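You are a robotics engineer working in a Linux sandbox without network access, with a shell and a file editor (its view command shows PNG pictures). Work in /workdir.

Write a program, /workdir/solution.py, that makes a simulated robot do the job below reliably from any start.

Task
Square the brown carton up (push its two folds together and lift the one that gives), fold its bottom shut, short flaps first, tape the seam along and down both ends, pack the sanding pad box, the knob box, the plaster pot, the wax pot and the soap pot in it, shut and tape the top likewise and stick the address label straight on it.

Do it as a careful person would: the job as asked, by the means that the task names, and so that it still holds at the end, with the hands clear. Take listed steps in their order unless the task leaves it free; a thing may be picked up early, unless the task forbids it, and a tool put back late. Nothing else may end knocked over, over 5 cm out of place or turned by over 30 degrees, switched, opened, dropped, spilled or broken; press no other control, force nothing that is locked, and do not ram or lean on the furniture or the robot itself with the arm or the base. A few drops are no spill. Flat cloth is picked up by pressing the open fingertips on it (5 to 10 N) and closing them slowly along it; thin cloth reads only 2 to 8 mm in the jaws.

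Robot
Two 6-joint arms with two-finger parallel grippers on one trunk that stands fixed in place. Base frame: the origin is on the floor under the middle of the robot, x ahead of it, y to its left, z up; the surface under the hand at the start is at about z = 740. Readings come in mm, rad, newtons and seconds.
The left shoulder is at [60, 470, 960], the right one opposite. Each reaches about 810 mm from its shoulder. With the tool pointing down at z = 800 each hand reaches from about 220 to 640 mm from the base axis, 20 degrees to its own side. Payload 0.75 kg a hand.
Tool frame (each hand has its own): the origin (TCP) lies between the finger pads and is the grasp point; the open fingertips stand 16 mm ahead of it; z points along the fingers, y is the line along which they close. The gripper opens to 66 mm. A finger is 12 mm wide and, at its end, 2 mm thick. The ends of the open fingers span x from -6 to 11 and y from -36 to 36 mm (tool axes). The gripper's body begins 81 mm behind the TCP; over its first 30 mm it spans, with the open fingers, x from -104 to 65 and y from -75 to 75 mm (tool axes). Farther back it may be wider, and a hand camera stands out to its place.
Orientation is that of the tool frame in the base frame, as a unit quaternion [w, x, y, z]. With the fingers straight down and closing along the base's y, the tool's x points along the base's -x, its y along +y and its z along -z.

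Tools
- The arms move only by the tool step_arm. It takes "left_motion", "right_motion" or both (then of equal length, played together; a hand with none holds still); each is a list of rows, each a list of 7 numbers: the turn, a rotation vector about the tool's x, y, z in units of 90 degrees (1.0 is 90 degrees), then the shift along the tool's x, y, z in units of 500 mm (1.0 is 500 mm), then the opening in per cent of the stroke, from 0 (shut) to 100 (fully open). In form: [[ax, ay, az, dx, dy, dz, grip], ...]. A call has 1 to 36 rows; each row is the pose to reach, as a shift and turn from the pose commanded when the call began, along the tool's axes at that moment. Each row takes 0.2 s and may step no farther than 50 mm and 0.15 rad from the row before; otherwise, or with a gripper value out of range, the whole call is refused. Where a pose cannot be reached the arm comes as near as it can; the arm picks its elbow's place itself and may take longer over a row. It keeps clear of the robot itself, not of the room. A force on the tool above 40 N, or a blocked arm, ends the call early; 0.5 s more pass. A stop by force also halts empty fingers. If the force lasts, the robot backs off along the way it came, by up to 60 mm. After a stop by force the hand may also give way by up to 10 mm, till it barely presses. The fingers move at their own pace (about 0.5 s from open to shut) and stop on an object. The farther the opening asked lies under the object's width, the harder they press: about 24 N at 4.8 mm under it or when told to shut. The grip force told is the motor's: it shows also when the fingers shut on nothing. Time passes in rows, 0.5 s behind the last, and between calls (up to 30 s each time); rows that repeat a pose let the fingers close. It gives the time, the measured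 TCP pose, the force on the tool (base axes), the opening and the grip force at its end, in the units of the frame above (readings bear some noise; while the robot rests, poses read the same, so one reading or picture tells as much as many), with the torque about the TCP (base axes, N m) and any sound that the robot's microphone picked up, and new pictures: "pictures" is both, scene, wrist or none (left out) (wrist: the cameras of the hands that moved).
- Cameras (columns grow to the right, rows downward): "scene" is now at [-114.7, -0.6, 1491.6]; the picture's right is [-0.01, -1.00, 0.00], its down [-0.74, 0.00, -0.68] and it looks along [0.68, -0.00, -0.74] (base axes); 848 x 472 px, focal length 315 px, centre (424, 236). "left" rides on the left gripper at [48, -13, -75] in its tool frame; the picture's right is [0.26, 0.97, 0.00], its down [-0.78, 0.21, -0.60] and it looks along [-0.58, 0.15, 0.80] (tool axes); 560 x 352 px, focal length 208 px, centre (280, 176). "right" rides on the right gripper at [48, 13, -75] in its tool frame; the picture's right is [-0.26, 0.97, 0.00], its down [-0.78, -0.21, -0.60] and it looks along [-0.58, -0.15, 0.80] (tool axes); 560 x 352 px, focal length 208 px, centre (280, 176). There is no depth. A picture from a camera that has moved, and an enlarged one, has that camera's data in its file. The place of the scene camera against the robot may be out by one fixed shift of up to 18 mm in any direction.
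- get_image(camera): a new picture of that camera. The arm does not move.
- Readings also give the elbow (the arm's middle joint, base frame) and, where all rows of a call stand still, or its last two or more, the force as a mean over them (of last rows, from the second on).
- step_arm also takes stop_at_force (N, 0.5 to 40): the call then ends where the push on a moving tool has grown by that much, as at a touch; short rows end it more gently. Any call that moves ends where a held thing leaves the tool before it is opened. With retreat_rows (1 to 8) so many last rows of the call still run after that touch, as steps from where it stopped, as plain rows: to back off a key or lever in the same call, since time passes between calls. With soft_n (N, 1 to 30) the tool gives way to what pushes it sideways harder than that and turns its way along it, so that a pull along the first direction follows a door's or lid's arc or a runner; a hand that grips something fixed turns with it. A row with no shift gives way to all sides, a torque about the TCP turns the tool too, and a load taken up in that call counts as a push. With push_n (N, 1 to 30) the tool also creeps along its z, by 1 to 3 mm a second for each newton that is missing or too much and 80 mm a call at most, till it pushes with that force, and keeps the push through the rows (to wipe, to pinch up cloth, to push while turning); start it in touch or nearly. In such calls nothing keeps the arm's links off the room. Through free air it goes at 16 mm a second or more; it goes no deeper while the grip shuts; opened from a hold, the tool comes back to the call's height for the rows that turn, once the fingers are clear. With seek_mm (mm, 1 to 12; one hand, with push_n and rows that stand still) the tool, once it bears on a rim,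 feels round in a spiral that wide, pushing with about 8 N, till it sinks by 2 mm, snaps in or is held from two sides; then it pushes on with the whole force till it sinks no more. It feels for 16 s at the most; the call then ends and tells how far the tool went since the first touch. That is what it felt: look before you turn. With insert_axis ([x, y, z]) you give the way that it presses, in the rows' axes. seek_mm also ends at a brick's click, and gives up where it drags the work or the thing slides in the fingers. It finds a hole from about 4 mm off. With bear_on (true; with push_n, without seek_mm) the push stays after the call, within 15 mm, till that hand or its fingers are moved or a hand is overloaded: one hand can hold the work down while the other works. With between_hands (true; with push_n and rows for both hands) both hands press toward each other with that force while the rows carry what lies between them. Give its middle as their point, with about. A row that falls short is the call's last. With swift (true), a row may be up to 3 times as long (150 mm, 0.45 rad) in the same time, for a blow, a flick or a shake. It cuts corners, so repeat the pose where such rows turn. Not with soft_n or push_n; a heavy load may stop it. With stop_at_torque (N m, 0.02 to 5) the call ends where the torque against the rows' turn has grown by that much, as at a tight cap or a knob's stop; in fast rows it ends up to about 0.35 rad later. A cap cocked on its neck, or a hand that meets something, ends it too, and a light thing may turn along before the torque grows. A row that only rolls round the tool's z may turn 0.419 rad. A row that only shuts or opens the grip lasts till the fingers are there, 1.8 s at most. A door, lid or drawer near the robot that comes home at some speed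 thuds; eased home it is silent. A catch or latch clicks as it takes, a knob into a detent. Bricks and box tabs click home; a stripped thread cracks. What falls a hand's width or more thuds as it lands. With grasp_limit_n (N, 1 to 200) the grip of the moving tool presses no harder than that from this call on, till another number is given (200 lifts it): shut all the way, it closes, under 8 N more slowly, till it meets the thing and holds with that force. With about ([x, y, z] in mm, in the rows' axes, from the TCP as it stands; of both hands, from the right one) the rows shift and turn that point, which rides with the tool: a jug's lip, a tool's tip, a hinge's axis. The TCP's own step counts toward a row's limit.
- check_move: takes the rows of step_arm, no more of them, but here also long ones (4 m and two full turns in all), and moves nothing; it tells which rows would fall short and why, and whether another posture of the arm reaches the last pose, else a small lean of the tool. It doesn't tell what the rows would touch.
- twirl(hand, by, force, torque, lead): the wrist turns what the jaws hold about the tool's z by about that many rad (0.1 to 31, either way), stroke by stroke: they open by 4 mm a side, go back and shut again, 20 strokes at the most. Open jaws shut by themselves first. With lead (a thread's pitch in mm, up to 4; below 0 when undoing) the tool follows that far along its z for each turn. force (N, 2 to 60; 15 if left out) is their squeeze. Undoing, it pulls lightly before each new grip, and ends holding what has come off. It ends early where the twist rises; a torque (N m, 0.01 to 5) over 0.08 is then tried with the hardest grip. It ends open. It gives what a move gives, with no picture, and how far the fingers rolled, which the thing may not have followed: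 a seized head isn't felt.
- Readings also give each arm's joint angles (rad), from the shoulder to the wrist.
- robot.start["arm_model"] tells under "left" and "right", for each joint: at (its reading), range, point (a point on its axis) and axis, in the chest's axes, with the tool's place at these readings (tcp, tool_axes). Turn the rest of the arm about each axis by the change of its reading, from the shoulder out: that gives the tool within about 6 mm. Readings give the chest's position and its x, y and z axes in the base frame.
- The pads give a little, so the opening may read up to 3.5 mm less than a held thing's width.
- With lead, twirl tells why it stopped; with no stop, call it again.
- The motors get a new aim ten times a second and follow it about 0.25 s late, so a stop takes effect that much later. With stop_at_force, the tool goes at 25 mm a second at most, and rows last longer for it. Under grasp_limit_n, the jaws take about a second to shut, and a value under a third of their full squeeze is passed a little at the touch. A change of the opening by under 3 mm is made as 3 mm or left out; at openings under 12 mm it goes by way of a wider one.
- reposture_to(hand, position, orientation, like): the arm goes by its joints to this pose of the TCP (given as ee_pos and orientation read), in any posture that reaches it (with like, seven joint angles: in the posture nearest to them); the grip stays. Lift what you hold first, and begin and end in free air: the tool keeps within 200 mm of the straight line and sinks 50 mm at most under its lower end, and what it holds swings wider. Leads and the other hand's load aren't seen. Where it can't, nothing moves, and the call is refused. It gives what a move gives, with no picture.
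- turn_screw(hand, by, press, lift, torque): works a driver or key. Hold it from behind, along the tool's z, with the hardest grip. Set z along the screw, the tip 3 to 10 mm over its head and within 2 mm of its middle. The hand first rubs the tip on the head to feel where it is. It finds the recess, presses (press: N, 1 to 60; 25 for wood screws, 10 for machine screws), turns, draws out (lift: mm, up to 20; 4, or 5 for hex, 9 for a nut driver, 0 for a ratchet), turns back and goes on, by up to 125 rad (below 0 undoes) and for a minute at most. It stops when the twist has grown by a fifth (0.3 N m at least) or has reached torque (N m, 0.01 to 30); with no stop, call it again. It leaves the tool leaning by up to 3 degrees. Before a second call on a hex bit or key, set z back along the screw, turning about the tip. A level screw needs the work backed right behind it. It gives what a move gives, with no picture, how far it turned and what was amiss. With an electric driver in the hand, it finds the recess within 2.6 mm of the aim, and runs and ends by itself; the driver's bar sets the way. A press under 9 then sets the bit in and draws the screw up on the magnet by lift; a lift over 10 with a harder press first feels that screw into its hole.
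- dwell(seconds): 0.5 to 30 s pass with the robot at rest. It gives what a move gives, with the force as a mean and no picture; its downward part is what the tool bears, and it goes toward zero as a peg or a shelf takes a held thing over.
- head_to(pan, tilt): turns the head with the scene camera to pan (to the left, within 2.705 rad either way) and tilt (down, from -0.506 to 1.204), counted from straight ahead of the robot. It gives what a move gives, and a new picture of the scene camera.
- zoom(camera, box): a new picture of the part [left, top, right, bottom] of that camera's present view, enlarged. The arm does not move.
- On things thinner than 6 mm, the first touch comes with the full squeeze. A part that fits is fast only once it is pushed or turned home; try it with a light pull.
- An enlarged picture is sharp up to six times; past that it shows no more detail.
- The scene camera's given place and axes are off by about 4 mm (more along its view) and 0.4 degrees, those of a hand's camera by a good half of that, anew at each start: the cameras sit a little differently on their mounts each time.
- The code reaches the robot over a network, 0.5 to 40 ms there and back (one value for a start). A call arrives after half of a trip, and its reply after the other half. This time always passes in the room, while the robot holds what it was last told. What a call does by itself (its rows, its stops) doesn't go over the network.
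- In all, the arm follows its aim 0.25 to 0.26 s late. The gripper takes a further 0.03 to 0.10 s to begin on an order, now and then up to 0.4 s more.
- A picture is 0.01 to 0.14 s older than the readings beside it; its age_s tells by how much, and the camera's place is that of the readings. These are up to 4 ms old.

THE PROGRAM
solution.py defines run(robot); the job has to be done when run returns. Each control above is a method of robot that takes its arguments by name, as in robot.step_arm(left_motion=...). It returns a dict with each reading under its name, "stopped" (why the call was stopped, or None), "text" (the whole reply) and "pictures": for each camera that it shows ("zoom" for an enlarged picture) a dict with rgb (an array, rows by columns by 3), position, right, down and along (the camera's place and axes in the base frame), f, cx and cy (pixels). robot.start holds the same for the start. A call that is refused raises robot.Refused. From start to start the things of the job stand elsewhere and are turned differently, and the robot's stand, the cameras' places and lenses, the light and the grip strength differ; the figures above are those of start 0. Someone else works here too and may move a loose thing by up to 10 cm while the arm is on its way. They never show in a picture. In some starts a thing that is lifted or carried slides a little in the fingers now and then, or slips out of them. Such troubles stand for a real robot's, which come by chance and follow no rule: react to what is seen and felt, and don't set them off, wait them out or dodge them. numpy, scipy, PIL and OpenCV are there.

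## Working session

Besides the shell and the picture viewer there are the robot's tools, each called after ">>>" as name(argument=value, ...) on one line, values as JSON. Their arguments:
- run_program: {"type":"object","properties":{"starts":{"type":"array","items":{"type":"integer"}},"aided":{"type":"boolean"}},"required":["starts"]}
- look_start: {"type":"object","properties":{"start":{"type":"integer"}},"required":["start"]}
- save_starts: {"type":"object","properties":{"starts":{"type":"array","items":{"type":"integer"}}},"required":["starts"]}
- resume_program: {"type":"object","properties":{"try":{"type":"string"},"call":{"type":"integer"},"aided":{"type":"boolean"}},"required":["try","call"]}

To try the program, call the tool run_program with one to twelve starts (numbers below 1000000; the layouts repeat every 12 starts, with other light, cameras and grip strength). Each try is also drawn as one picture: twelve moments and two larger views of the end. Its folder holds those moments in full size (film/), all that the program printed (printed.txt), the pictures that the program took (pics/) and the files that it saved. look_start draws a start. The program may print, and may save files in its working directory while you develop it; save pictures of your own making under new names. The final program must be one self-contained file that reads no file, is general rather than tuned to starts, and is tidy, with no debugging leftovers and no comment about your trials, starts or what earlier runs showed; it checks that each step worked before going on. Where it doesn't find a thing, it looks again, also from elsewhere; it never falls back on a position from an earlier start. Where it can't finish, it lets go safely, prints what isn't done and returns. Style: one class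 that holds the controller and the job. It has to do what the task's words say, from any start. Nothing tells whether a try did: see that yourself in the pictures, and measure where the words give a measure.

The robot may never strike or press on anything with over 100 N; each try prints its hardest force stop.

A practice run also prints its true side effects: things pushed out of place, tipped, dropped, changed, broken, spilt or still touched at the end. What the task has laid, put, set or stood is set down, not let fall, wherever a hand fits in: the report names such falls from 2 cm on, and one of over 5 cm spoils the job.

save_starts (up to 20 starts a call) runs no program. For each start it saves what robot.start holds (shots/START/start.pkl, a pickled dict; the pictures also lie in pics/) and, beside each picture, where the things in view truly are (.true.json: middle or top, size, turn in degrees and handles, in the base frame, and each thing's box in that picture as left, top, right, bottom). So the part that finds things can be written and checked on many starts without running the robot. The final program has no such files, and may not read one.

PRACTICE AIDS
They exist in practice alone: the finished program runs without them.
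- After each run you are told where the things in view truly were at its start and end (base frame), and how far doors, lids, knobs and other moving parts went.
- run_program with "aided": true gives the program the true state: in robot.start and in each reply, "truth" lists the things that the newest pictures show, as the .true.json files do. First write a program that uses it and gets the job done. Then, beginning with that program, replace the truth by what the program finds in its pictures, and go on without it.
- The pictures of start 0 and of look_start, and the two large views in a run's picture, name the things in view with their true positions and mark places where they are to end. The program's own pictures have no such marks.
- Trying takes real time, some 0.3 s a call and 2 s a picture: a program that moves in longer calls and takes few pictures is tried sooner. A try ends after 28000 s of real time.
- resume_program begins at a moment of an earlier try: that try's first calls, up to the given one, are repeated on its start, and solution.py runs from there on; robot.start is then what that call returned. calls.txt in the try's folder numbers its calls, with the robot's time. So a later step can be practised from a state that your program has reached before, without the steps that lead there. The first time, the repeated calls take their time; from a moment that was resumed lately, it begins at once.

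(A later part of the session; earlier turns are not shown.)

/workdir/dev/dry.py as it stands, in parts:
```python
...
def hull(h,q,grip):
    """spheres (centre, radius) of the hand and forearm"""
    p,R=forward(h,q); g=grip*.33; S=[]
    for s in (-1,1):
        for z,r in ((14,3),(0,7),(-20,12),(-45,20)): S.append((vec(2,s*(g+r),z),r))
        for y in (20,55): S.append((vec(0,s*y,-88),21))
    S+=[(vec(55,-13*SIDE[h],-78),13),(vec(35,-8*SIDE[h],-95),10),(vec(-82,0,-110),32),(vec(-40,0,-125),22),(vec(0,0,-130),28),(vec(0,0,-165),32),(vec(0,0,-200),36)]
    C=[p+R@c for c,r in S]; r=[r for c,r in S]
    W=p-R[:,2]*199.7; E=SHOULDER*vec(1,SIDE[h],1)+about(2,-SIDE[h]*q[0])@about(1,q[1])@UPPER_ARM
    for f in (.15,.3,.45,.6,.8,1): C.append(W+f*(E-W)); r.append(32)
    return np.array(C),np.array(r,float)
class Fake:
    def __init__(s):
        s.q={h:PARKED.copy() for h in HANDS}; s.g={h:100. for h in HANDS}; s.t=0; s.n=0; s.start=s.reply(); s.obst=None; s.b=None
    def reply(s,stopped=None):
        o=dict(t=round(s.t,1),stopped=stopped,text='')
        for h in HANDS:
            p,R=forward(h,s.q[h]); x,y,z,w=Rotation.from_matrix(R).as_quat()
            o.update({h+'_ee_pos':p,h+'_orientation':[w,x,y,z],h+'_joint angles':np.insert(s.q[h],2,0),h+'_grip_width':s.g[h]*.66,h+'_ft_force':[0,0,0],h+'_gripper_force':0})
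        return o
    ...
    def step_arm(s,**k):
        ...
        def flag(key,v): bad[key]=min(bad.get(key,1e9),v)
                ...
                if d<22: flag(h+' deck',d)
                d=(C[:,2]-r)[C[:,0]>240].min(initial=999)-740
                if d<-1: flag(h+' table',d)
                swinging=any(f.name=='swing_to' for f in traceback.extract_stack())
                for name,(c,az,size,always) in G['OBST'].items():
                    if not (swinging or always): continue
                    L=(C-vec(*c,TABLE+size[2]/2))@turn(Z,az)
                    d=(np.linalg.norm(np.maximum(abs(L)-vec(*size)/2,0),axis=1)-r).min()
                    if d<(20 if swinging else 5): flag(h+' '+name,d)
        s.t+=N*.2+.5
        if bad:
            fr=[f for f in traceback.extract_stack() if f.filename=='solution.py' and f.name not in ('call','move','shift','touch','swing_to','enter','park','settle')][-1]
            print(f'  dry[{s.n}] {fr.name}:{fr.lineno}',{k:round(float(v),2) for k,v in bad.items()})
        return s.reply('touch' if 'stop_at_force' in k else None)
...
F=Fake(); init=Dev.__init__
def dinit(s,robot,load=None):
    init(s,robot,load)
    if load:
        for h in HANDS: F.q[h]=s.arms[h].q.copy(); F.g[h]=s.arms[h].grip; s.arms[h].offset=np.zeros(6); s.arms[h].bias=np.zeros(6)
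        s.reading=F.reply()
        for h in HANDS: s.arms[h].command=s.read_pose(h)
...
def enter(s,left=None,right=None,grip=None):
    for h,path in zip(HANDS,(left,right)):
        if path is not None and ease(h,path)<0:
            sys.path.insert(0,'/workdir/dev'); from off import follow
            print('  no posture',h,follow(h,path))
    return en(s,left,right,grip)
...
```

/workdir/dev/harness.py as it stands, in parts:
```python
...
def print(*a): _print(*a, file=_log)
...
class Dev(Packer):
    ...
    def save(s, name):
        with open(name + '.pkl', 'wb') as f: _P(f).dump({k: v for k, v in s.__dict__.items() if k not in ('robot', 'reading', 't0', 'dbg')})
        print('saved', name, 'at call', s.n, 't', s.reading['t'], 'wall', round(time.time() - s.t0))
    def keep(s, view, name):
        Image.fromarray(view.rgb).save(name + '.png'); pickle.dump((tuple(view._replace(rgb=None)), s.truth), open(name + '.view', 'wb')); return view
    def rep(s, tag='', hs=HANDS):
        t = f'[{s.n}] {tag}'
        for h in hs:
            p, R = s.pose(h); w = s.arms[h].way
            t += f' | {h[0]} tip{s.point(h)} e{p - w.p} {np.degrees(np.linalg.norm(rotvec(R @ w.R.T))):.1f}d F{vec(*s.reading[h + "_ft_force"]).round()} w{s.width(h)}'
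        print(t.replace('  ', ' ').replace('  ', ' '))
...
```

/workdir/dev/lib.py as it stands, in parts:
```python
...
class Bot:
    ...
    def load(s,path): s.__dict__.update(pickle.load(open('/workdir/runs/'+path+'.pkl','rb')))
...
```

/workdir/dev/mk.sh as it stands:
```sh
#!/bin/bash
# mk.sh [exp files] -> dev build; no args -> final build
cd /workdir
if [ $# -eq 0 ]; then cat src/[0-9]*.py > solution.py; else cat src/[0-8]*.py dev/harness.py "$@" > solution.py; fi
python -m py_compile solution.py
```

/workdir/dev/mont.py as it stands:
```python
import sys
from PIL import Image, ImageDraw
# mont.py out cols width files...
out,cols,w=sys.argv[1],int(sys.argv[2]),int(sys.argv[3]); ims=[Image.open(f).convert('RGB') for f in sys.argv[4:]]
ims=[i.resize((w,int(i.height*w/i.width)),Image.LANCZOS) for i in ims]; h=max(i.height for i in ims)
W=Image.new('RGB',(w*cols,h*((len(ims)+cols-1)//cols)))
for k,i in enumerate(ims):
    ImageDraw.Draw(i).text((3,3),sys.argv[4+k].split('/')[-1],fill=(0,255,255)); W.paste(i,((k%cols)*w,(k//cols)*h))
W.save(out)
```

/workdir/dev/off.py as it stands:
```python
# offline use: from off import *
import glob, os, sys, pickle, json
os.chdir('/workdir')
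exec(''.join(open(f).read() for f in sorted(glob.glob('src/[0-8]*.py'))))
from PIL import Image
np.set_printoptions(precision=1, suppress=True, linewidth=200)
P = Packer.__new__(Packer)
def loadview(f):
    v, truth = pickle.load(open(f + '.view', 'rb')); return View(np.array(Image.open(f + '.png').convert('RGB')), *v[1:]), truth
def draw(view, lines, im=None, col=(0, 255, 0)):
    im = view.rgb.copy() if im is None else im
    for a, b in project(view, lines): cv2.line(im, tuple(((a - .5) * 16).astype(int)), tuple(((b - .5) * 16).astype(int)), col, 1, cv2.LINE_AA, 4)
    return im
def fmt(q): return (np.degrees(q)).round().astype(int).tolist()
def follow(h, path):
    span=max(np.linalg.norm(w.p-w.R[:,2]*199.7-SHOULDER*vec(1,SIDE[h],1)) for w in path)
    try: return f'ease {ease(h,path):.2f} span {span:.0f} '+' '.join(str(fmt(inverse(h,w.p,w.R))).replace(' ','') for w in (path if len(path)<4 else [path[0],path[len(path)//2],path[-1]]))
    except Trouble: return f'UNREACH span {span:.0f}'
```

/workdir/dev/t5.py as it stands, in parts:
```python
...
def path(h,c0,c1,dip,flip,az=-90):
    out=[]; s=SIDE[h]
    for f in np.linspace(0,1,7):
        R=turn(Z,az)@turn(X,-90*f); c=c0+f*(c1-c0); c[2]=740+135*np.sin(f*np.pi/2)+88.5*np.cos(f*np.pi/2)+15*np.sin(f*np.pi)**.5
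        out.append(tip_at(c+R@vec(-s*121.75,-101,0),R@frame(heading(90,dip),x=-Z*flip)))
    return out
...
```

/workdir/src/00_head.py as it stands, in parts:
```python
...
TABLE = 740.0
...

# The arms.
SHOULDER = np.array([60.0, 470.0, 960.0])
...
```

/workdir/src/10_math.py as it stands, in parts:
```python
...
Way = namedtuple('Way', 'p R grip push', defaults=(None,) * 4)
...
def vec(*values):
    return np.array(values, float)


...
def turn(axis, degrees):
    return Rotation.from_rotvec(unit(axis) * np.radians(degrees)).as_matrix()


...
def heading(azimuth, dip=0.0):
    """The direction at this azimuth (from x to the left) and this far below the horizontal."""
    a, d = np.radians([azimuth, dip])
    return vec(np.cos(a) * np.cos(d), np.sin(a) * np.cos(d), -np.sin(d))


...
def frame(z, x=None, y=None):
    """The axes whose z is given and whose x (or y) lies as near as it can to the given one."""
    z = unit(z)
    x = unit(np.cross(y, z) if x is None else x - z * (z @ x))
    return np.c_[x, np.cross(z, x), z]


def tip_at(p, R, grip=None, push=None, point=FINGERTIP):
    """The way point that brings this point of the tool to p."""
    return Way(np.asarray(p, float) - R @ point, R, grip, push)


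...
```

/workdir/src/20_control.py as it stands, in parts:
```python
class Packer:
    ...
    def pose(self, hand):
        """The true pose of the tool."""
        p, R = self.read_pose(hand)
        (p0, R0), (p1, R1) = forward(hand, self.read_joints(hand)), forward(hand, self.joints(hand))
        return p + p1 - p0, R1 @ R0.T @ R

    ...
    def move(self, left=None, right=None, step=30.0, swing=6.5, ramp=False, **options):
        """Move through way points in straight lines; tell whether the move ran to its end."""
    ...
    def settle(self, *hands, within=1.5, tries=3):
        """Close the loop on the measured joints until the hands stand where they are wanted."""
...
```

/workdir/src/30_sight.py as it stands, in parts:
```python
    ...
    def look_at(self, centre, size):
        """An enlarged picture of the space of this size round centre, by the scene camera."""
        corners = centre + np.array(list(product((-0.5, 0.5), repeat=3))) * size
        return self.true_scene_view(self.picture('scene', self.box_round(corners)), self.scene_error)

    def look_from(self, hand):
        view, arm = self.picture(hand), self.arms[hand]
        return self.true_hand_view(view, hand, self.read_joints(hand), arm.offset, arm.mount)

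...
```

View /workdir/tmp/m.png

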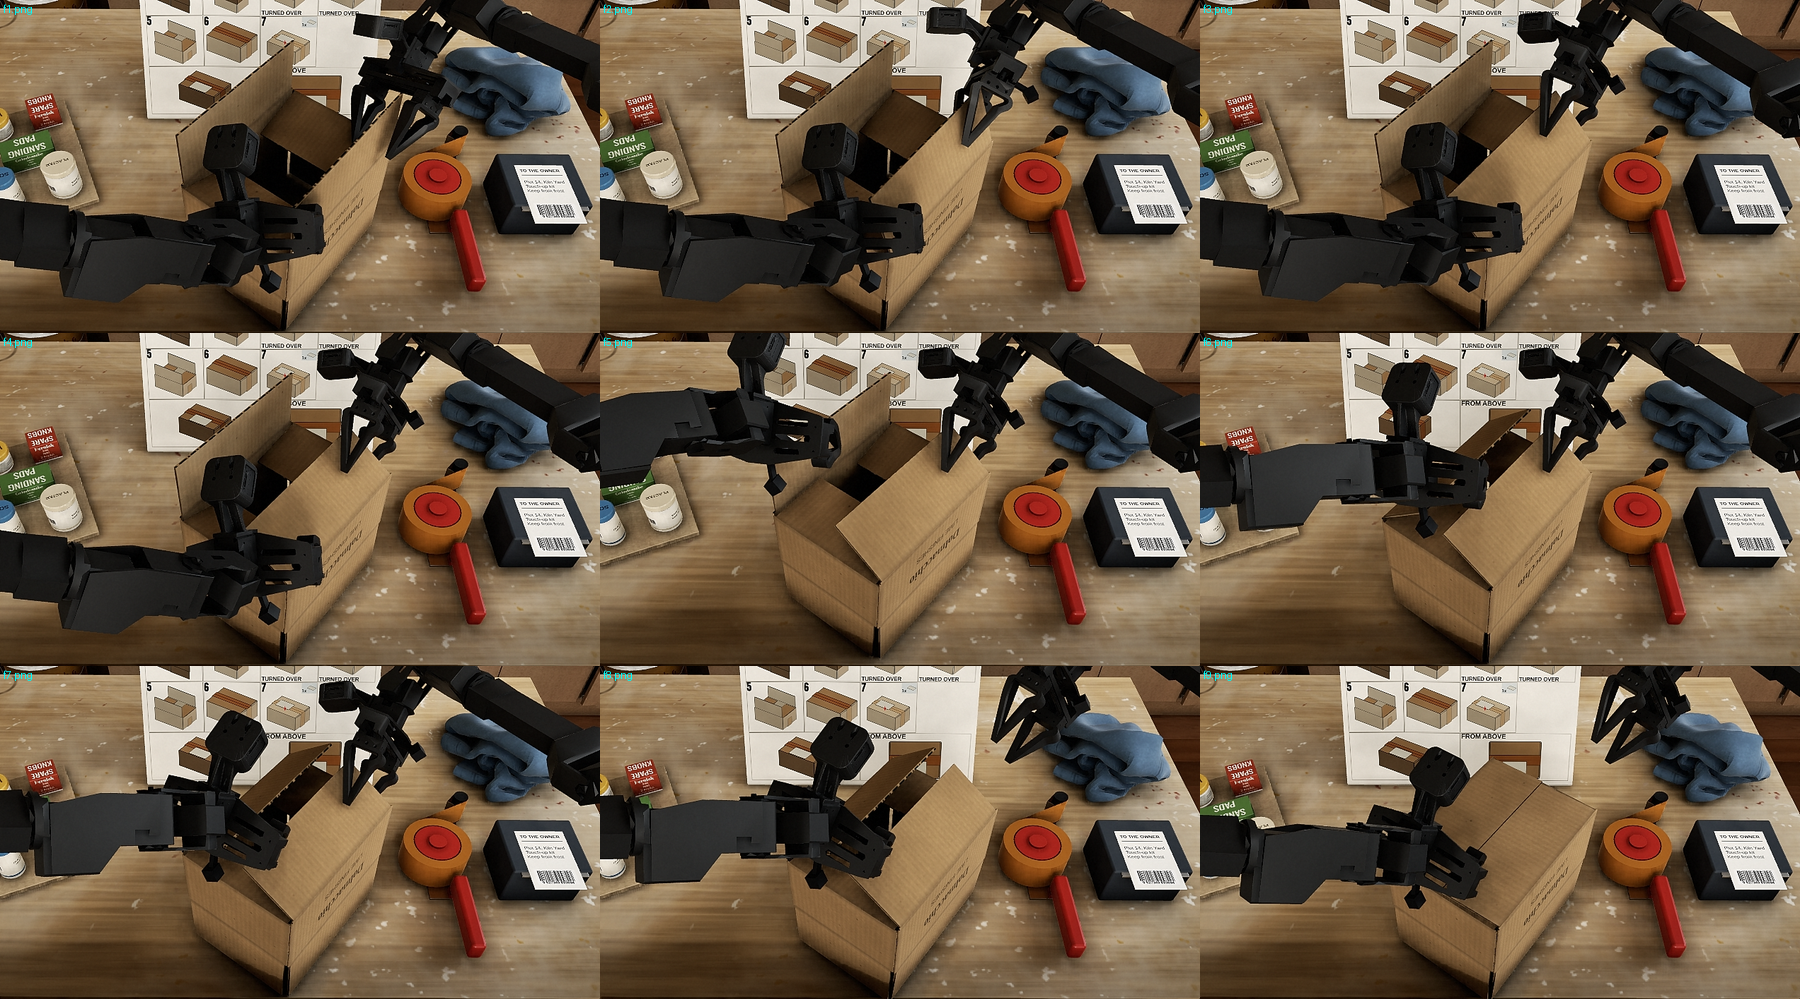

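```bash
cd /workdir; cp src/55_fold.py tmp/55_fold_036.py; ls runs/024_start6 runs/002_start5 runs/019_start6 runs/003_start5; rm -f tmp/m.png; python dev/mont.py tmp/m.png 2 848 runs/024_start6/gun.png runs/024_start4/gun.png; python - <<'E'
import sys; sys.path.insert(0,'dev')
from off import *
v,t=loadview('runs/024_start6/gun')
for k,x in t.items():
    if 'carton' not in k: print(x)
E
```

```text
runs/002_start5:
calls.txt
film
film.png
pics
printed.txt
solution.py
z_card.png
z_card1.png
z_card2.png
z_card3.png
z_card4.png
z_carton.png
z_goods.png
z_gun.png
z_label.png

runs/003_start5:
calls.txt
film
film.png
pics
printed.txt
solution.py
v0.json
v0.png
v1.json
v1.png
v2.json
v2.png
v3.json
v3.png
v4.json
v4.png
v5.json
v5.png

runs/019_start6:
calls.txt
film
film.png
g0.json
g0.png
g1.json
g1.png
g2.json
g2.png
g3.json
g3.png
g4.json
g4.png
g5.json
g5.png
log.txt
pics
printed.txt
rec.jsonl
s.pkl
s1.pkl
solution.py
v0.json
v0.png

runs/024_start6:
cal.pk
cal.pkl
calls.txt
film
film.png
goods.png
goods.view
gun.png
gun.view
label.png
label.view
log.txt
pairs.pk
pics
printed.txt
s0.png
s0.view
solution.py
{'name': 'sanding pad box', 'centre': [567.0, 392.0, 766.0], 'size': [85.0, 50.0, 34.0], 'yaw': 114.0, 'tilt': 0, 'foot_top_z': [749.0, 783.0]}
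{'name': 'knob box', 'centre': [665.0, 388.0, 769.0], 'size': [50.0, 45.0, 40.0], 'yaw': 114.0, 'tilt': 0, 'foot_top_z': [749.0, 789.0]}
{'name': 'plaster pot', 'centre': [502.0, 317.0, 780.0], 'size': [54.0, 54.0, 62.0], 'yaw': 114.0, 'tilt': 0, 'foot_top_z': [749.0, 811.0]}
{'name': 'wax pot', 'centre': [630.0, 466.0, 769.0], 'size': [54.0, 54.0, 40.0], 'yaw': 114.0, 'tilt': 0, 'foot_top_z': [749.0, 789.0]}
{'name': 'soap pot', 'centre': [467.0, 396.0, 783.0], 'size': [42.0, 42.0, 68.0], 'yaw': 114.0, 'tilt': 0, 'foot_top_z': [749.0, 817.0]}
{'name': 'address label', 'centre': [439.0, -445.0, 815.0], 'size': [76.0, 114.0, 0.0], 'yaw': -90.0, 'tilt': 0, 'foot_top_z': [814.0, 816.0]}
{'name': 'label feeder', 'centre': [465.0, -445.0, 777.0], 'size': [120.0, 118.0, 75.0], 'yaw': -90.0, 'tilt': 0, 'foot_top_z': [740.0, 815.0]}
{'name': 'red tape gun', 'centre': [454.0, -300.0, 769.0], 'size': [307.0, 125.0, 58.0], 'yaw': 0.0, 'tilt': 0, 'foot_top_z': [740.0, 798.0], 'handles': [[361.0, -317.0, 769.0]]}
{'name': 'goods board', 'centre': [567.0, 392.0, 744.0], 'size': [170.0, 270.0, 9.0], 'yaw': 114.0, 'tilt': 0, 'foot_top_z': [740.0, 749.0]}
```

View /workdir/tmp/m.png

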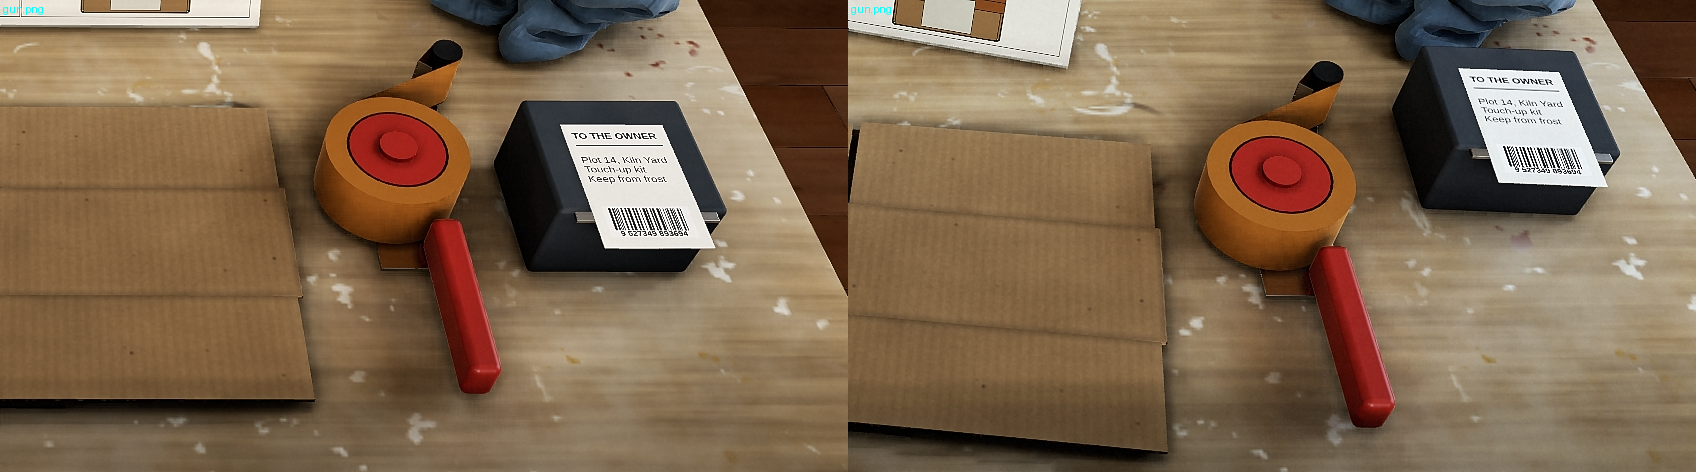

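```bash
cd /workdir; rm -f tmp/m.png; python dev/mont.py tmp/m.png 2 848 runs/002_start5/z_card[1-4].png;  python dev/mont.py tmp/m2.png 3 560 runs/003_start5/v[0-5].png runs/019_start6/g[0-5].png
```

```text
(no output)
```

View /workdir/tmp/m.png

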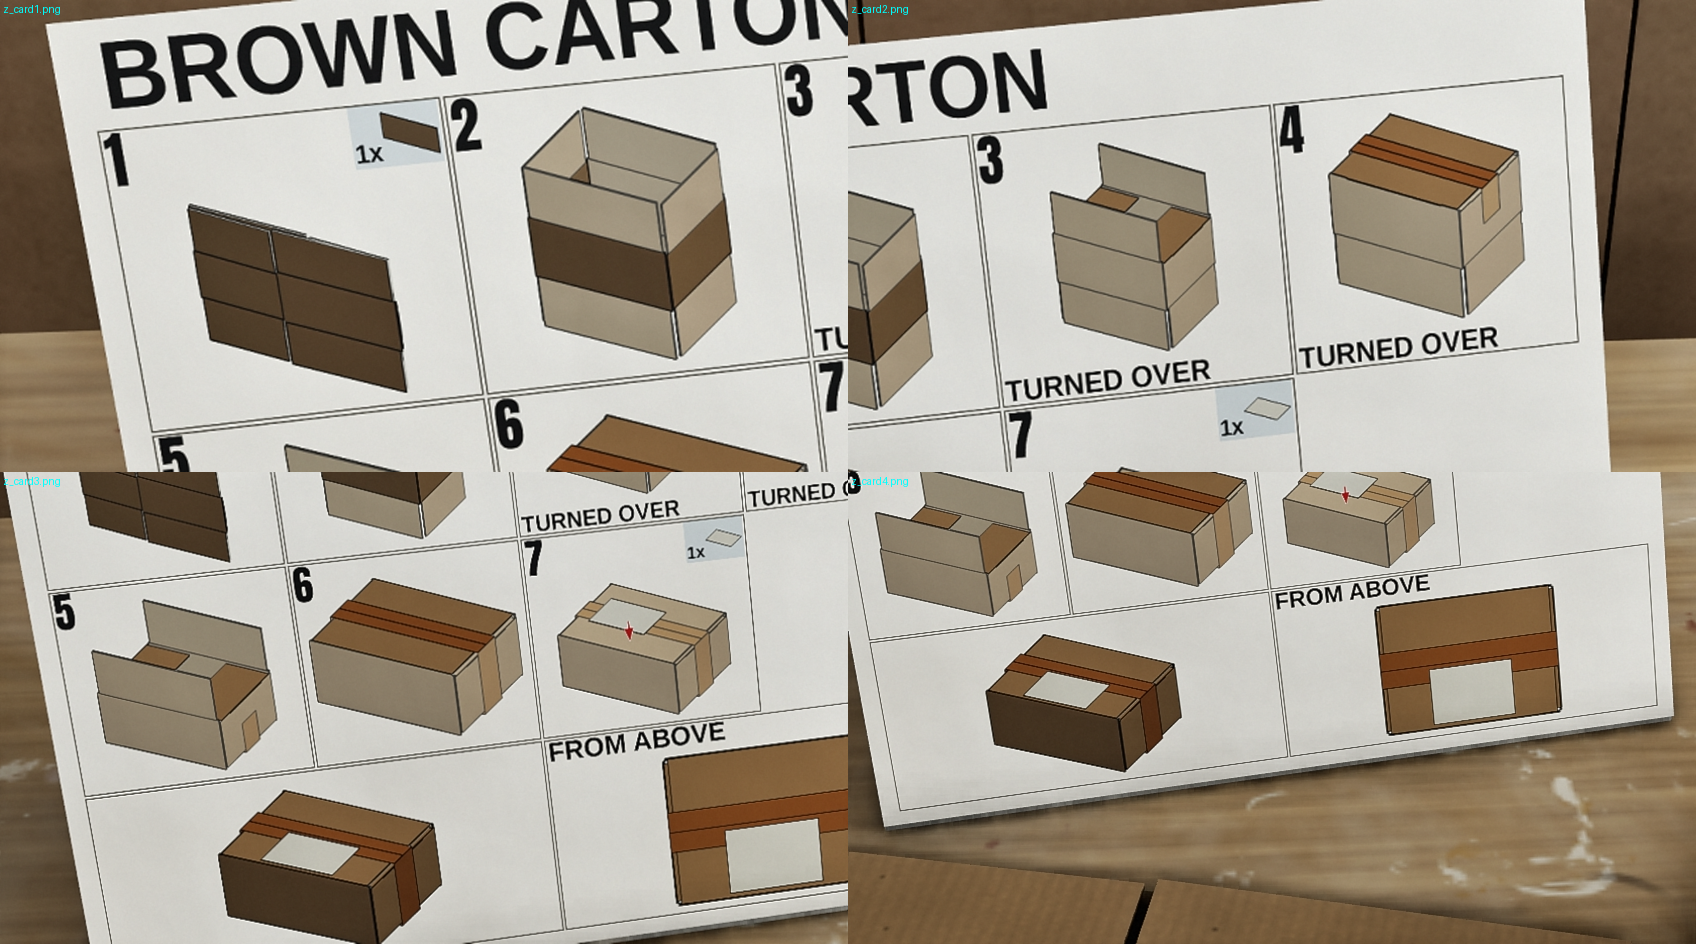

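View /workdir/tmp/m2.png

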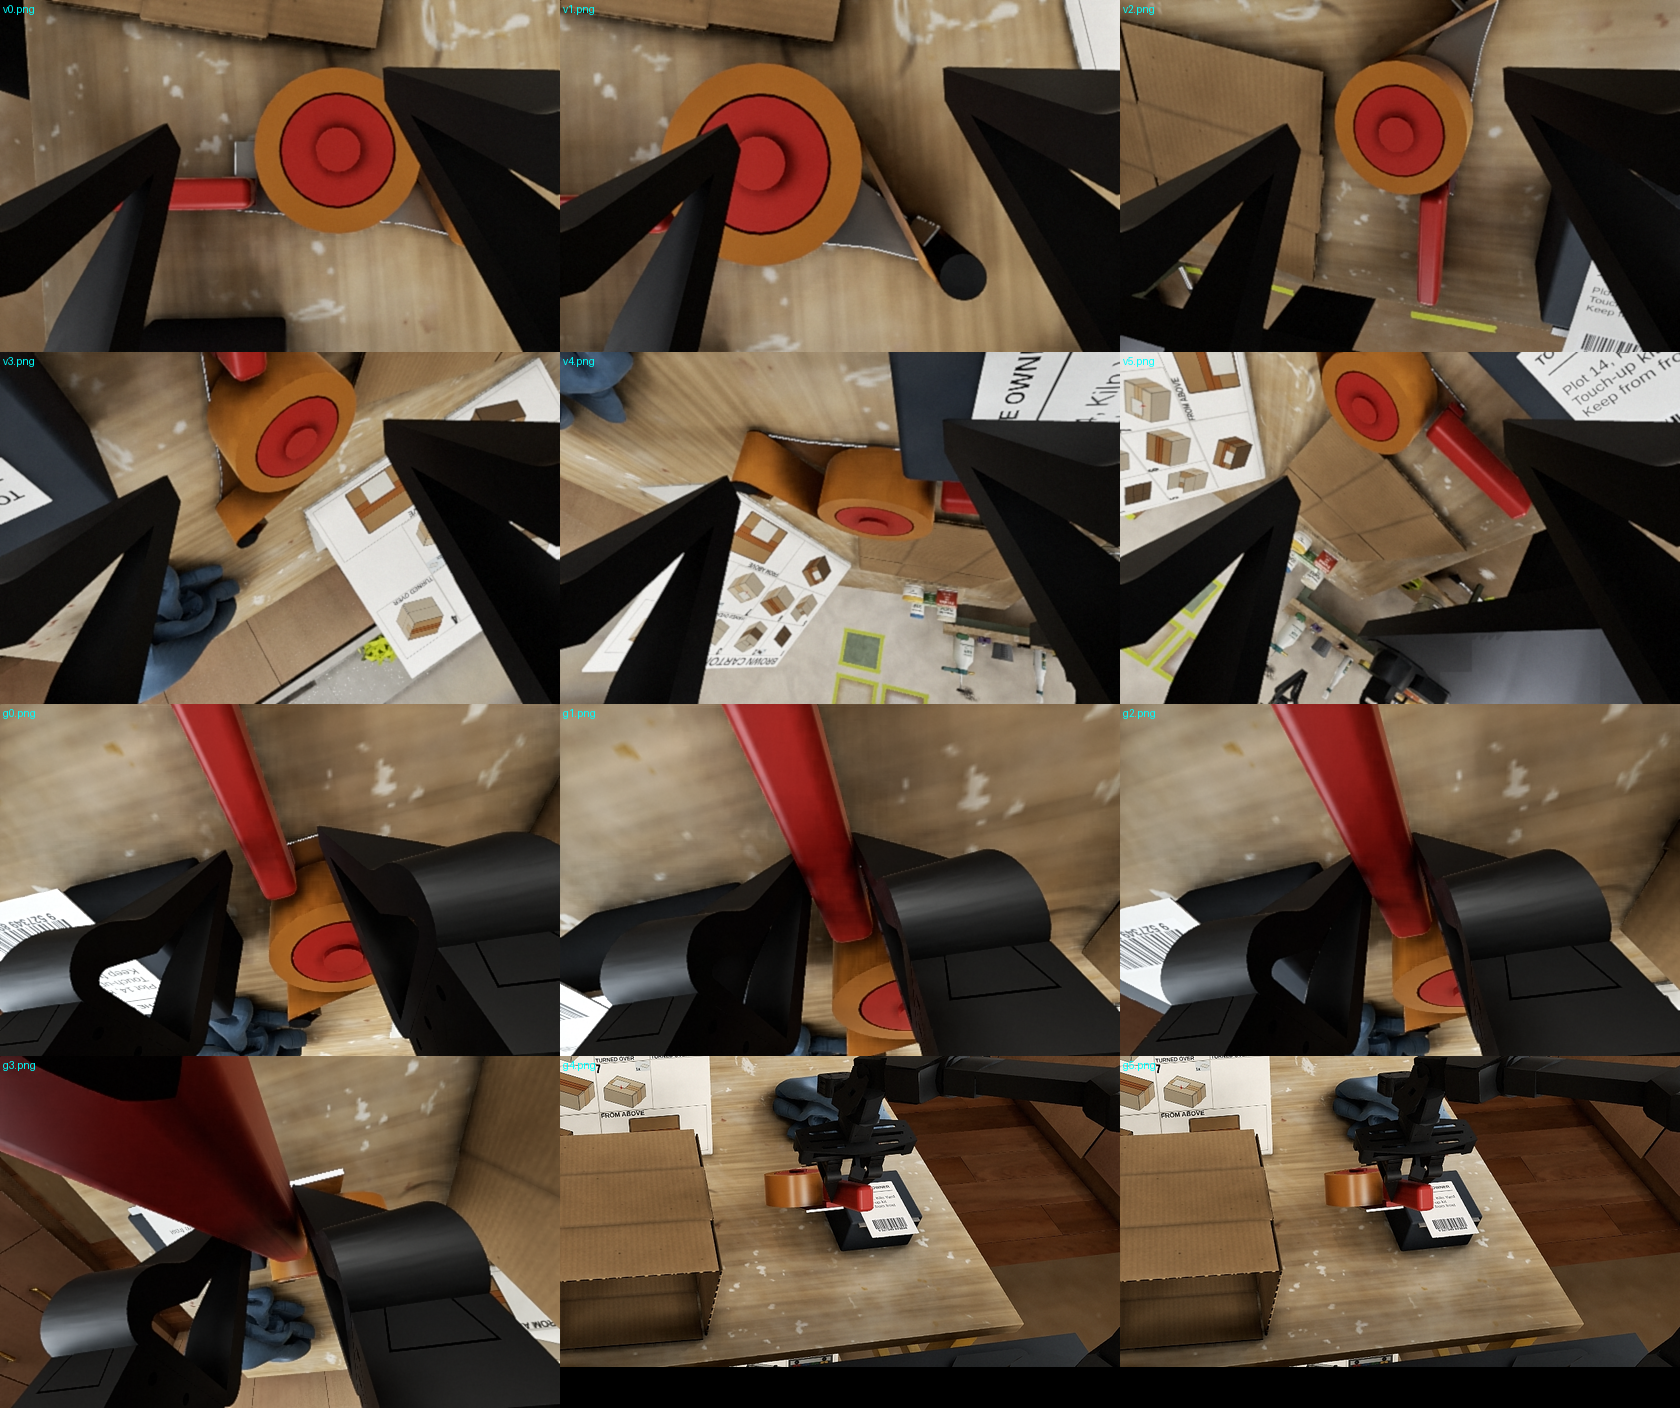

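```bash
cd /workdir; python - <<'E'
import json,glob
for s in range(12):
    t=json.load(open(glob.glob(f'shots/{s}/**/*scene*.true.json',recursive=True)[0]))
    t=t if isinstance(t,list) else t.get('things',t)
    d={x['name']:x for x in t}
    print(s,[(k.split()[-1],d[k]['centre'][:2],d[k]['yaw']) for k in ('brown carton','red tape gun','address label','label feeder','goods board') if k in d], d.get('red tape gun',{}).get('handles'))
E
cat > dev/t.py <<'E'
from off import *
def gw(r,d,tau,pi,ag=-48):
    s,c=np.sin(np.radians(tau)),np.cos(np.radians(tau)); G=np.c_[-s*Z-c*d,c*Z-s*d,np.cross(Z,d)]
    s,c=np.sin(np.radians(pi)),np.cos(np.radians(pi)); H=np.c_[(c,0,s),(0,-1,0),(s,0,-c)]
    R=G@H.T; return Way(r-G@vec(141.5-ag,-32,0),R)
for x,y,yaw in ((420,-270,-8),(455,-326,8),(420,-326,-8),(455,-270,8)):
    G=turn(Z,yaw); print(follow('right',[Way(vec(x,y,769)+G@vec(-48,-18.5,h),frame(-Z,x=G[:,0])) for h in (-6,100,220)]))
for c,az in (((390,-54),-35.6),((380,-70),-33),((385,-85),-30)):
  u=heading(az)
  for rim in (186,105):
    for pi in (52,58,64):
        print(c,az,rim,pi,end=': ')
        for e,z,tau in ((135,-55,85),(135,14,85),(0,14,80),(-135,14,65),(-135,14,50),(-135,-55,50),(-135,-55,70)):
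            w=gw(vec(*c,TABLE+rim+z)+e*u,-u,tau,pi); f=follow('right',[w]).split(); print(f[1:4:2] if f[0]=='ease' else f[2],end=' ')
        print()
E
python dev/t.py | tr -d "'"
```

```text
0 [('carton', [427.0, 73.0], -74.0), ('label', [449.0, -447.0], -85.0)] None
1 [('carton', [484.0, 84.0], -88.0), ('label', [457.0, -440.0], -95.0), ('board', [564.0, 388.0], 111.0)] None
2 [('carton', [419.0, 116.0], -86.0), ('gun', [421.0, -292.0], 3.0), ('label', [473.0, -455.0], -82.0)] [[329.0, -314.0, 769.0]]
3 [('carton', [434.0, 100.0], -78.0), ('label', [471.0, -442.0], -92.0)] None
4 [('carton', [429.0, 63.0], -96.0), ('label', [494.0, -502.0], -94.0), ('board', [489.0, 376.0], -14.0)] None
5 [('gun', [453.0, -270.0], -4.0), ('label', [358.0, -443.0], -93.0), ('feeder', [384.0, -445.0], -93.0), ('board', [463.0, 427.0], 1.0)] [[358.0, -282.0, 769.0]]
6 [('carton', [435.0, 80.0], -90.0), ('label', [439.0, -445.0], -90.0)] None
7 [('carton', [471.0, 67.0], -107.0), ('label', [448.0, -448.0], -84.0), ('board', [400.0, 382.0], -179.0)] None
8 [('label', [406.0, -450.0], -83.0), ('board', [569.0, 364.0], 84.0)] None
9 [('carton', [398.0, 42.0], -83.0), ('label', [330.0, -505.0], -90.0), ('board', [431.0, 379.0], -166.0)] None
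10 [('carton', [435.0, 114.0], -97.0), ('label', [370.0, -449.0], -99.0)] None
11 [('carton', [453.0, 77.0], -96.0), ('label', [414.0, -449.0], -93.0)] None
ease 0.49 span 429 [31,26,118,0,36,-141] [31,11,114,0,55,-141] [31,2,101,0,77,-141]
ease 0.05 span 435 [19,27,116,0,37,-169] [19,13,112,0,55,-169] [19,3,100,0,77,-169]
ease 0.40 span 407 [23,23,124,0,33,-149] [23,7,120,0,53,-149] [23,-3,107,0,76,-149]
ease 0.18 span 453 [27,29,111,0,40,-161] [27,16,107,0,57,-161] [27,7,94,0,78,-161]
(390, -54) -35.6 186 52: [0.74, 510] [0.73, 548] [0.90, 523] [0.64, 559] [0.48, 576] [0.60, 547] [0.84, 516] 
(390, -54) -35.6 186 58: [0.84, 529] [0.56, 568] [0.76, 543] [0.44, 579] [0.21, 596] [0.52, 568] [0.78, 537] 
(390, -54) -35.6 186 64: [0.72, 549] [0.34, 587] [0.60, 564] [0.14, 599] 616 [0.34, 588] [0.65, 557] 
(390, -54) -35.6 105 52: [0.49, 474] [0.70, 504] [0.63, 476] [0.79, 518] [0.60, 543] [0.54, 523] [0.73, 482] 
(390, -54) -35.6 105 58: [0.64, 493] [0.84, 523] [0.80, 497] [0.72, 539] [0.52, 563] [0.48, 543] [0.74, 503] 
(390, -54) -35.6 105 64: [0.76, 512] [0.77, 543] [0.88, 518] [0.64, 559] [0.39, 583] [0.41, 563] [0.69, 523] 
(380, -70) -33 186 52: [0.74, 502] [0.78, 541] [0.86, 507] [0.83, 534] [0.73, 548] [0.72, 518] [0.87, 491] 
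(380, -70) -33 186 58: [0.87, 521] [0.63, 560] [0.87, 528] [0.67, 555] [0.55, 569] [0.66, 539] [0.89, 512] 
(380, -70) -33 186 64: [0.79, 540] [0.44, 579] [0.73, 548] [0.49, 575] [0.32, 589] [0.58, 559] [0.82, 532] 
(380, -70) -33 105 52: [0.50, 465] [0.70, 496] [0.60, 459] [0.89, 492] [0.72, 514] [0.65, 493] [0.67, 455] 
(380, -70) -33 105 58: [0.64, 484] [0.85, 515] [0.76, 480] [0.83, 512] [0.65, 534] [0.60, 513] [0.80, 476] 
(380, -70) -33 105 64: [0.79, 503] [0.81, 534] [0.92, 500] [0.77, 533] [0.58, 554] [0.54, 533] [0.79, 496] 
(385, -85) -30 186 52: [0.78, 507] [0.74, 546] [0.85, 500] [0.97, 511] [0.82, 519] [0.84, 488] [0.80, 468] 
(385, -85) -30 186 58: [0.85, 526] [0.59, 564] [0.92, 520] [0.82, 531] [0.69, 540] [0.78, 508] [0.94, 488] 
(385, -85) -30 186 64: [0.76, 544] [0.40, 583] [0.79, 540] [0.66, 552] [0.55, 560] [0.71, 529] [0.92, 509] 
(385, -85) -30 105 52: [0.54, 471] [0.74, 501] [0.58, 451] [0.83, 466] [0.83, 483] [0.75, 461] [0.60, 430] 
(385, -85) -30 105 58: [0.67, 489] [0.85, 519] [0.74, 471] [0.94, 487] [0.77, 504] [0.70, 481] [0.72, 451] 
(385, -85) -30 105 64: [0.77, 507] [0.79, 538] [0.89, 492] [0.87, 508] [0.71, 524] [0.65, 501] [0.86, 471] 
```

```bash
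cd /workdir; cat > src/60_tape.py <<'E'

    # ---------------------------------------------------------------- taping

    @staticmethod
    def over_handle(gun, height, grip=None, back=0.0):
        """The right hand over the lying gun's handle, with its large camera towards the handle's end."""
        return Way(gun.p + gun.R @ (HANDLE + vec(back, 0, height)), frame(-Z, x=gun.R[:, 0]), grip)

    def take_gun(self, gun):
        """Lift the gun by its handle; its head sinks until the handle rests against the gripper."""
        path = [self.over_handle(gun, height, 70.0) for height in (230, 55, -6)]
        self.enter(right=path, grip=70.0)
        self.move(right=path[1])
        self.settle('right')
        self.move(right=path[2], step=12)
        self.settle('right')
        self.move(right=Way(grip=0.0))
        self.rep('gripped', ['right'])
        for back, height in ((15, 60), (45, 120), (75, 165), (75, 200), (75, 260)):
            self.move(right=self.over_handle(gun, height, back=back), step=12)
            self.gun_state(f'g{height}')

    def gun_way(self, roller, travel, tilt, push=0 * Z):
        """The way point that holds the gun's roller there, with the handle leading at this tilt."""
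        s, c = np.sin(np.radians(tilt)), np.cos(np.radians(tilt))
        R = np.c_[-s * Z - c * travel, c * Z - s * travel, np.cross(Z, travel)] @ self.held.R.T
        return tip_at(roller, R, None, push, self.held.p + self.held.R @ ROLLER)
E
python - <<'E'
s=open('src/00_head.py').read()
s=s.replace("# The arms.","""# The tape gun, in its own axes: x from the handle to the head, z along the roll's axle.
HANDLE, ROLLER, ROLL = np.array([[-48.0, -18.5, 0.0], [141.5, -50.5, 0.0], [38.0, 9.5, 0.0]])

# The arms.""")
open('src/00_head.py','w').write(s)
s=open('dev/harness.py').read()
s+='''    def gun_state(s, name, size=400):
        s.rep(name, ['right'])
        if DRY: return
        p, R = s.pose('right'); s.truth.pop('red tape gun', None)
        s.keep(s.look_at(p + R @ vec(30, 0, 30), (size * .7, size, size * .7)), name); t = s.truth.get('red tape gun')
        if t:
            c, h = vec(*t['centre']) + vec(1.5, -2.3, 0), vec(*t['handles'][0]) + vec(1.5, -2.3, 0)
            print('      gun', t['centre'], t['yaw'], t['tilt'], t['handles'], t['size'], 'in tool', (c - p) @ R, (h - p) @ R)
'''
open('dev/harness.py','w').write(s)
E
cat > dev/e1.py <<'E'
def run(robot):
    b=Dev(robot,'036_start6/shut'); OBST['carton']=((390,-54),-35.6,(247,177,186),1)
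    gun=Way(vec(455.5,-302.3,769),turn(Z,0.9))
    b.take_gun(gun); b.save('gun')
    s,c=np.sin(np.radians(62)),np.cos(np.radians(62)); H=np.c_[(c,0,s),(0,-1,0),(s,0,-c)]; b.held=Way(-H@HANDLE,H)
    u=heading(-35.6); rim=vec(390.5,-54.3,TABLE+186)
    b.enter(right=[b.gun_way(rim+190*u-10*Z,-u,85)])
    b.settle('right'); b.gun_state('g900'); b.save('hang')
    if not DRY: b.keep(b.look_from('right'),'g901'); b.keep(b.look_at(rim+180*u+20*Z,(150,150,120)),'g902')
E
dev/mk.sh dev/e1.py; python dev/dry.py
```

```text
dry ok t 21 calls 10 {'left': [66, 19, 101, -54, 25, 70], 'right': [28, 30, 41, 8, 81, -27]}
```

```bash
cd /workdir; python - <<'E'
s=open('dev/dry.py').read()
s=s.replace("    C=[p+R@c for c,r in S]","""    held=getattr(F.b,'held',None)
    if h=='right' and held is not None:
        S+=[(held.p+held.R@vec(38+28*np.cos(a),9.5+28*np.sin(a),0),27) for a in np.arange(6)*1.047]+[(held.p+held.R@vec(141.5,-50.5,c),12) for c in (-16,0,16)]+[(held.p+held.R@vec(a,b,0),14) for a,b in ((-140,-18.5),(-110,-18.5),(100,-25))]
    C=[p+R@c for c,r in S]""")
s=s.replace("    init(s,robot,load)\n","    init(s,robot,load); F.b=s\n")
s=s.replace("flag(h+' '+name,d)","flag(h+' '+name,d)")
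s=s.replace("class Fake:","F=SimpleNamespace(b=None)\nclass Fake:")
open('dev/dry.py','w').write(s)
E
dev/mk.sh dev/e1.py; python dev/dry.py
```

```text
dry ok t 21 calls 10 {'left': [66, 19, 101, -54, 25, 70], 'right': [28, 30, 41, 8, 81, -27]}
```

>>> resume_program(try="036_start6", call=110, aided=true)

```text
start 6: the program ran to its end; ended at 208 s after 25 calls; force stops 0; side effects: parcel back bottom is still touched; parcel front bottom is still touched; parcel gun is still touched; picture: runs/037_start6/film.png
truly, at the start (base frame, mm): brown carton middle [435.0, 80.0, 742.0], turned -90.0 degrees; sanding pad box middle [567.0, 392.0, 766.0], turned 114.0 degrees; brown carton inside top [390.0, 80.0, 828.0], turned -90.0 degrees; knob box middle [665.0, 388.0, 769.0], turned 114.0 degrees; plaster pot middle [502.0, 317.0, 780.0], turned 114.0 degrees; wax pot middle [630.0, 466.0, 769.0], turned 114.0 degrees; soap pot middle [467.0, 396.0, 783.0], turned 114.0 degrees; address label middle [439.0, -445.0, 815.0], turned -90.0 degrees; brown carton back bottom flap middle [341.0, -90.0, 752.0], turned to 0.0 degrees (shut 90.0, open 0.0); brown carton back wall middle [435.0, -90.0, 752.0], turned to 178.0 degrees (shut 90.0, open 0.0); brown carton front bottom flap middle [341.0, 80.0, 742.0], turned to 0.0 degrees (shut 90.0, open 0.0); brown carton left bottom flap middle [345.0, 115.0, 749.0], turned to 0.0 degrees (shut 90.0, open 0.0); brown carton back top flap middle [529.0, -90.0, 752.0], turned to 0.0 degrees (shut 90.0, open 0.0); brown carton left wall middle [435.0, 115.0, 749.0], turned to 2.0 degrees (shut 90.0, open 0.0); brown carton front top flap middle [529.0, 80.0, 742.0], turned to 0.0 degrees (shut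 90.0, open 0.0); brown carton left top flap middle [525.0, 115.0, 749.0], turned to 0.0 degrees (shut 90.0, open 0.0)
truly, at the end (base frame, mm): brown carton middle [335.0, -120.0, 876.0], turned -36.0 degrees; sanding pad box middle [567.0, 392.0, 766.0], turned 114.0 degrees; brown carton inside top [386.0, -50.0, 921.0], turned -36.0 degrees; knob box middle [665.0, 388.0, 769.0], turned 114.0 degrees; plaster pot middle [502.0, 317.0, 780.0], turned 114.0 degrees; wax pot middle [630.0, 466.0, 769.0], turned 114.0 degrees; soap pot middle [467.0, 396.0, 783.0], turned 114.0 degrees; address label middle [439.0, -445.0, 815.0], turned -90.0 degrees; brown carton left bottom flap middle [324.0, -7.0, 923.0], turned to 90.0 degrees (shut 90.0, open 0.0); brown carton back bottom flap middle [417.0, -19.0, 927.0], turned to 90.3 degrees (shut 90.0, open 0.0); red tape gun middle [558.0, -203.0, 1057.0], turned -108.0 degrees; brown carton front bottom flap middle [361.0, -85.0, 927.0], turned to 89.7 degrees (shut 90.0, open 0.0); brown carton left wall middle [290.0, 20.0, 876.0], turned to 87.7 degrees (shut 90.0, open 0.0); brown carton back wall middle [442.0, 16.0, 876.0], turned to 92.3 degrees (shut 90.0, open 0.0); brown carton right bottom flap middle [454.0, -97.0, 923.0], turned to 90.0 degrees (shut 90.0, open 0.0); brown carton left top flap middle [290.0, 20.0, 786.0], turned to -0.0 degrees (shut 90.0, open 0.0)
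truly, parts that move: brown carton back bottom flap turns from 90 (shut) to 0 (open) degrees: 0 at the start, -0.1 to 90.3 on the way, 90.3 at the end; brown carton back wall turns from 90 (shut) to 0 (open) degrees: 178 at the start, 89.5 to 178 on the way, 92.3 at the end; brown carton front bottom flap turns from 90 (shut) to 0 (open) degrees: 0 at the start, 0 to 89.7 on the way, 89.7 at the end; brown carton left bottom flap turns from 90 (shut) to 0 (open) degrees: 0 at the start, -0.1 to 106.9 on the way, 90 at the end; brown carton back top flap turns from 90 (shut) to 0 (open) degrees: 0 at the start, 0 to 0.4 on the way, 0.4 at the end; brown carton left wall turns from 90 (shut) to 0 (open) degrees: 2 at the start, 2 to 90.5 on the way, 87.7 at the end; brown carton front top flap turns from 90 (shut) to 0 (open) degrees: 0 at the start, 0 to 0 on the way, 0 at the end; brown carton left top flap turns from 90 (shut) to 0 (open) degrees: 0 at the start, 0 to 0 on the way, -0 at the end
```

```bash
cd /workdir; r=$(ls -d runs/* | tail -1); echo $r; cat $r/log.txt; rm -f tmp/m.png; python dev/mont.py tmp/m.png 3 600 $(ls $r/g*.png | sort -V)
```

```text
runs/037_start6
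[118] gripped | r tip[ 409.7 -320.8 746.7] e[-0.1 0.7 -0.3] 0.5d F[-2. -1. 3.] w21.8
[119] g60 | r tip[ 419.2 -323.3 806. ] e[-5.2 -2. -6.9] 1.4d F[-0. -0. -7.] w21.8
      gun [467.0, -302.0, 814.0] 2.0 19 [[379.0, -322.0, 843.0]] [307.0, 125.0, 58.0] in tool [ 51.4 -18.    6.8] [-37.7   0.3 -20. ]
[121] g120 | r tip[ 449.7 -322.3 863.7] e[-4.7 -1.4 -9.2] 1.6d F[ 1. 1. -7.] w21.8
      gun [495.0, -300.0, 856.0] 2.0 38 [[422.0, -320.0, 913.0]] [307.0, 125.0, 58.0] in tool [ 49.5 -19.   22.4] [-25.4  -0.4 -32.6]
[123] g165 | r tip[ 481. -320.5 910.5] e[-3.4 -0.1 -7.5] 1.4d F[-8. -2. -3.] w21.8
      gun [524.0, -299.0, 895.0] 1.0 48 [[463.0, -317.0, 965.0]] [307.0, 125.0, 58.0] in tool [ 47.2 -18.5  30.4] [-15.8  -1.3 -38.1]
[125] g200 | r tip[ 481. -320.2 940. ] e[ -3.3 0.3 -13. ] 1.8d F[ 1. 0. -7.] w21.8
      gun [524.0, -298.0, 924.0] 1.0 49 [[463.0, -317.0, 995.0]] [307.0, 125.0, 58.0] in tool [ 47.3 -19.2  30.4] [-16.2  -0.9 -38.5]
[127] g260 | r tip[ 482.8 -320.4 1001.2] e[ -1.5 0. -11.7] 1.9d F[ 1. 0. -7.] w21.8
      gun [526.0, -298.0, 985.0] 1.0 49 [[465.0, -317.0, 1056.0]] [307.0, 125.0, 58.0] in tool [ 47.6 -19.2  30.7] [-16.   -1.2 -38.2]
saved gun at call 128 t 200.8 wall 54
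[132] g900 | r tip[ 562.8 -168.7 1089.7] e[ 0.9 1.2 -2.9] 0.4d F[14. 6. 3.] w21.8
      gun [558.0, -203.0, 1057.0] -108.0 75 [[552.0, -169.0, 1146.0]] [307.0, 125.0, 58.0] in tool [ 45.9 -16.   31.4] [-17.9   1.3 -37.6]
saved hang at call 133 t 207.6 wall 75
```

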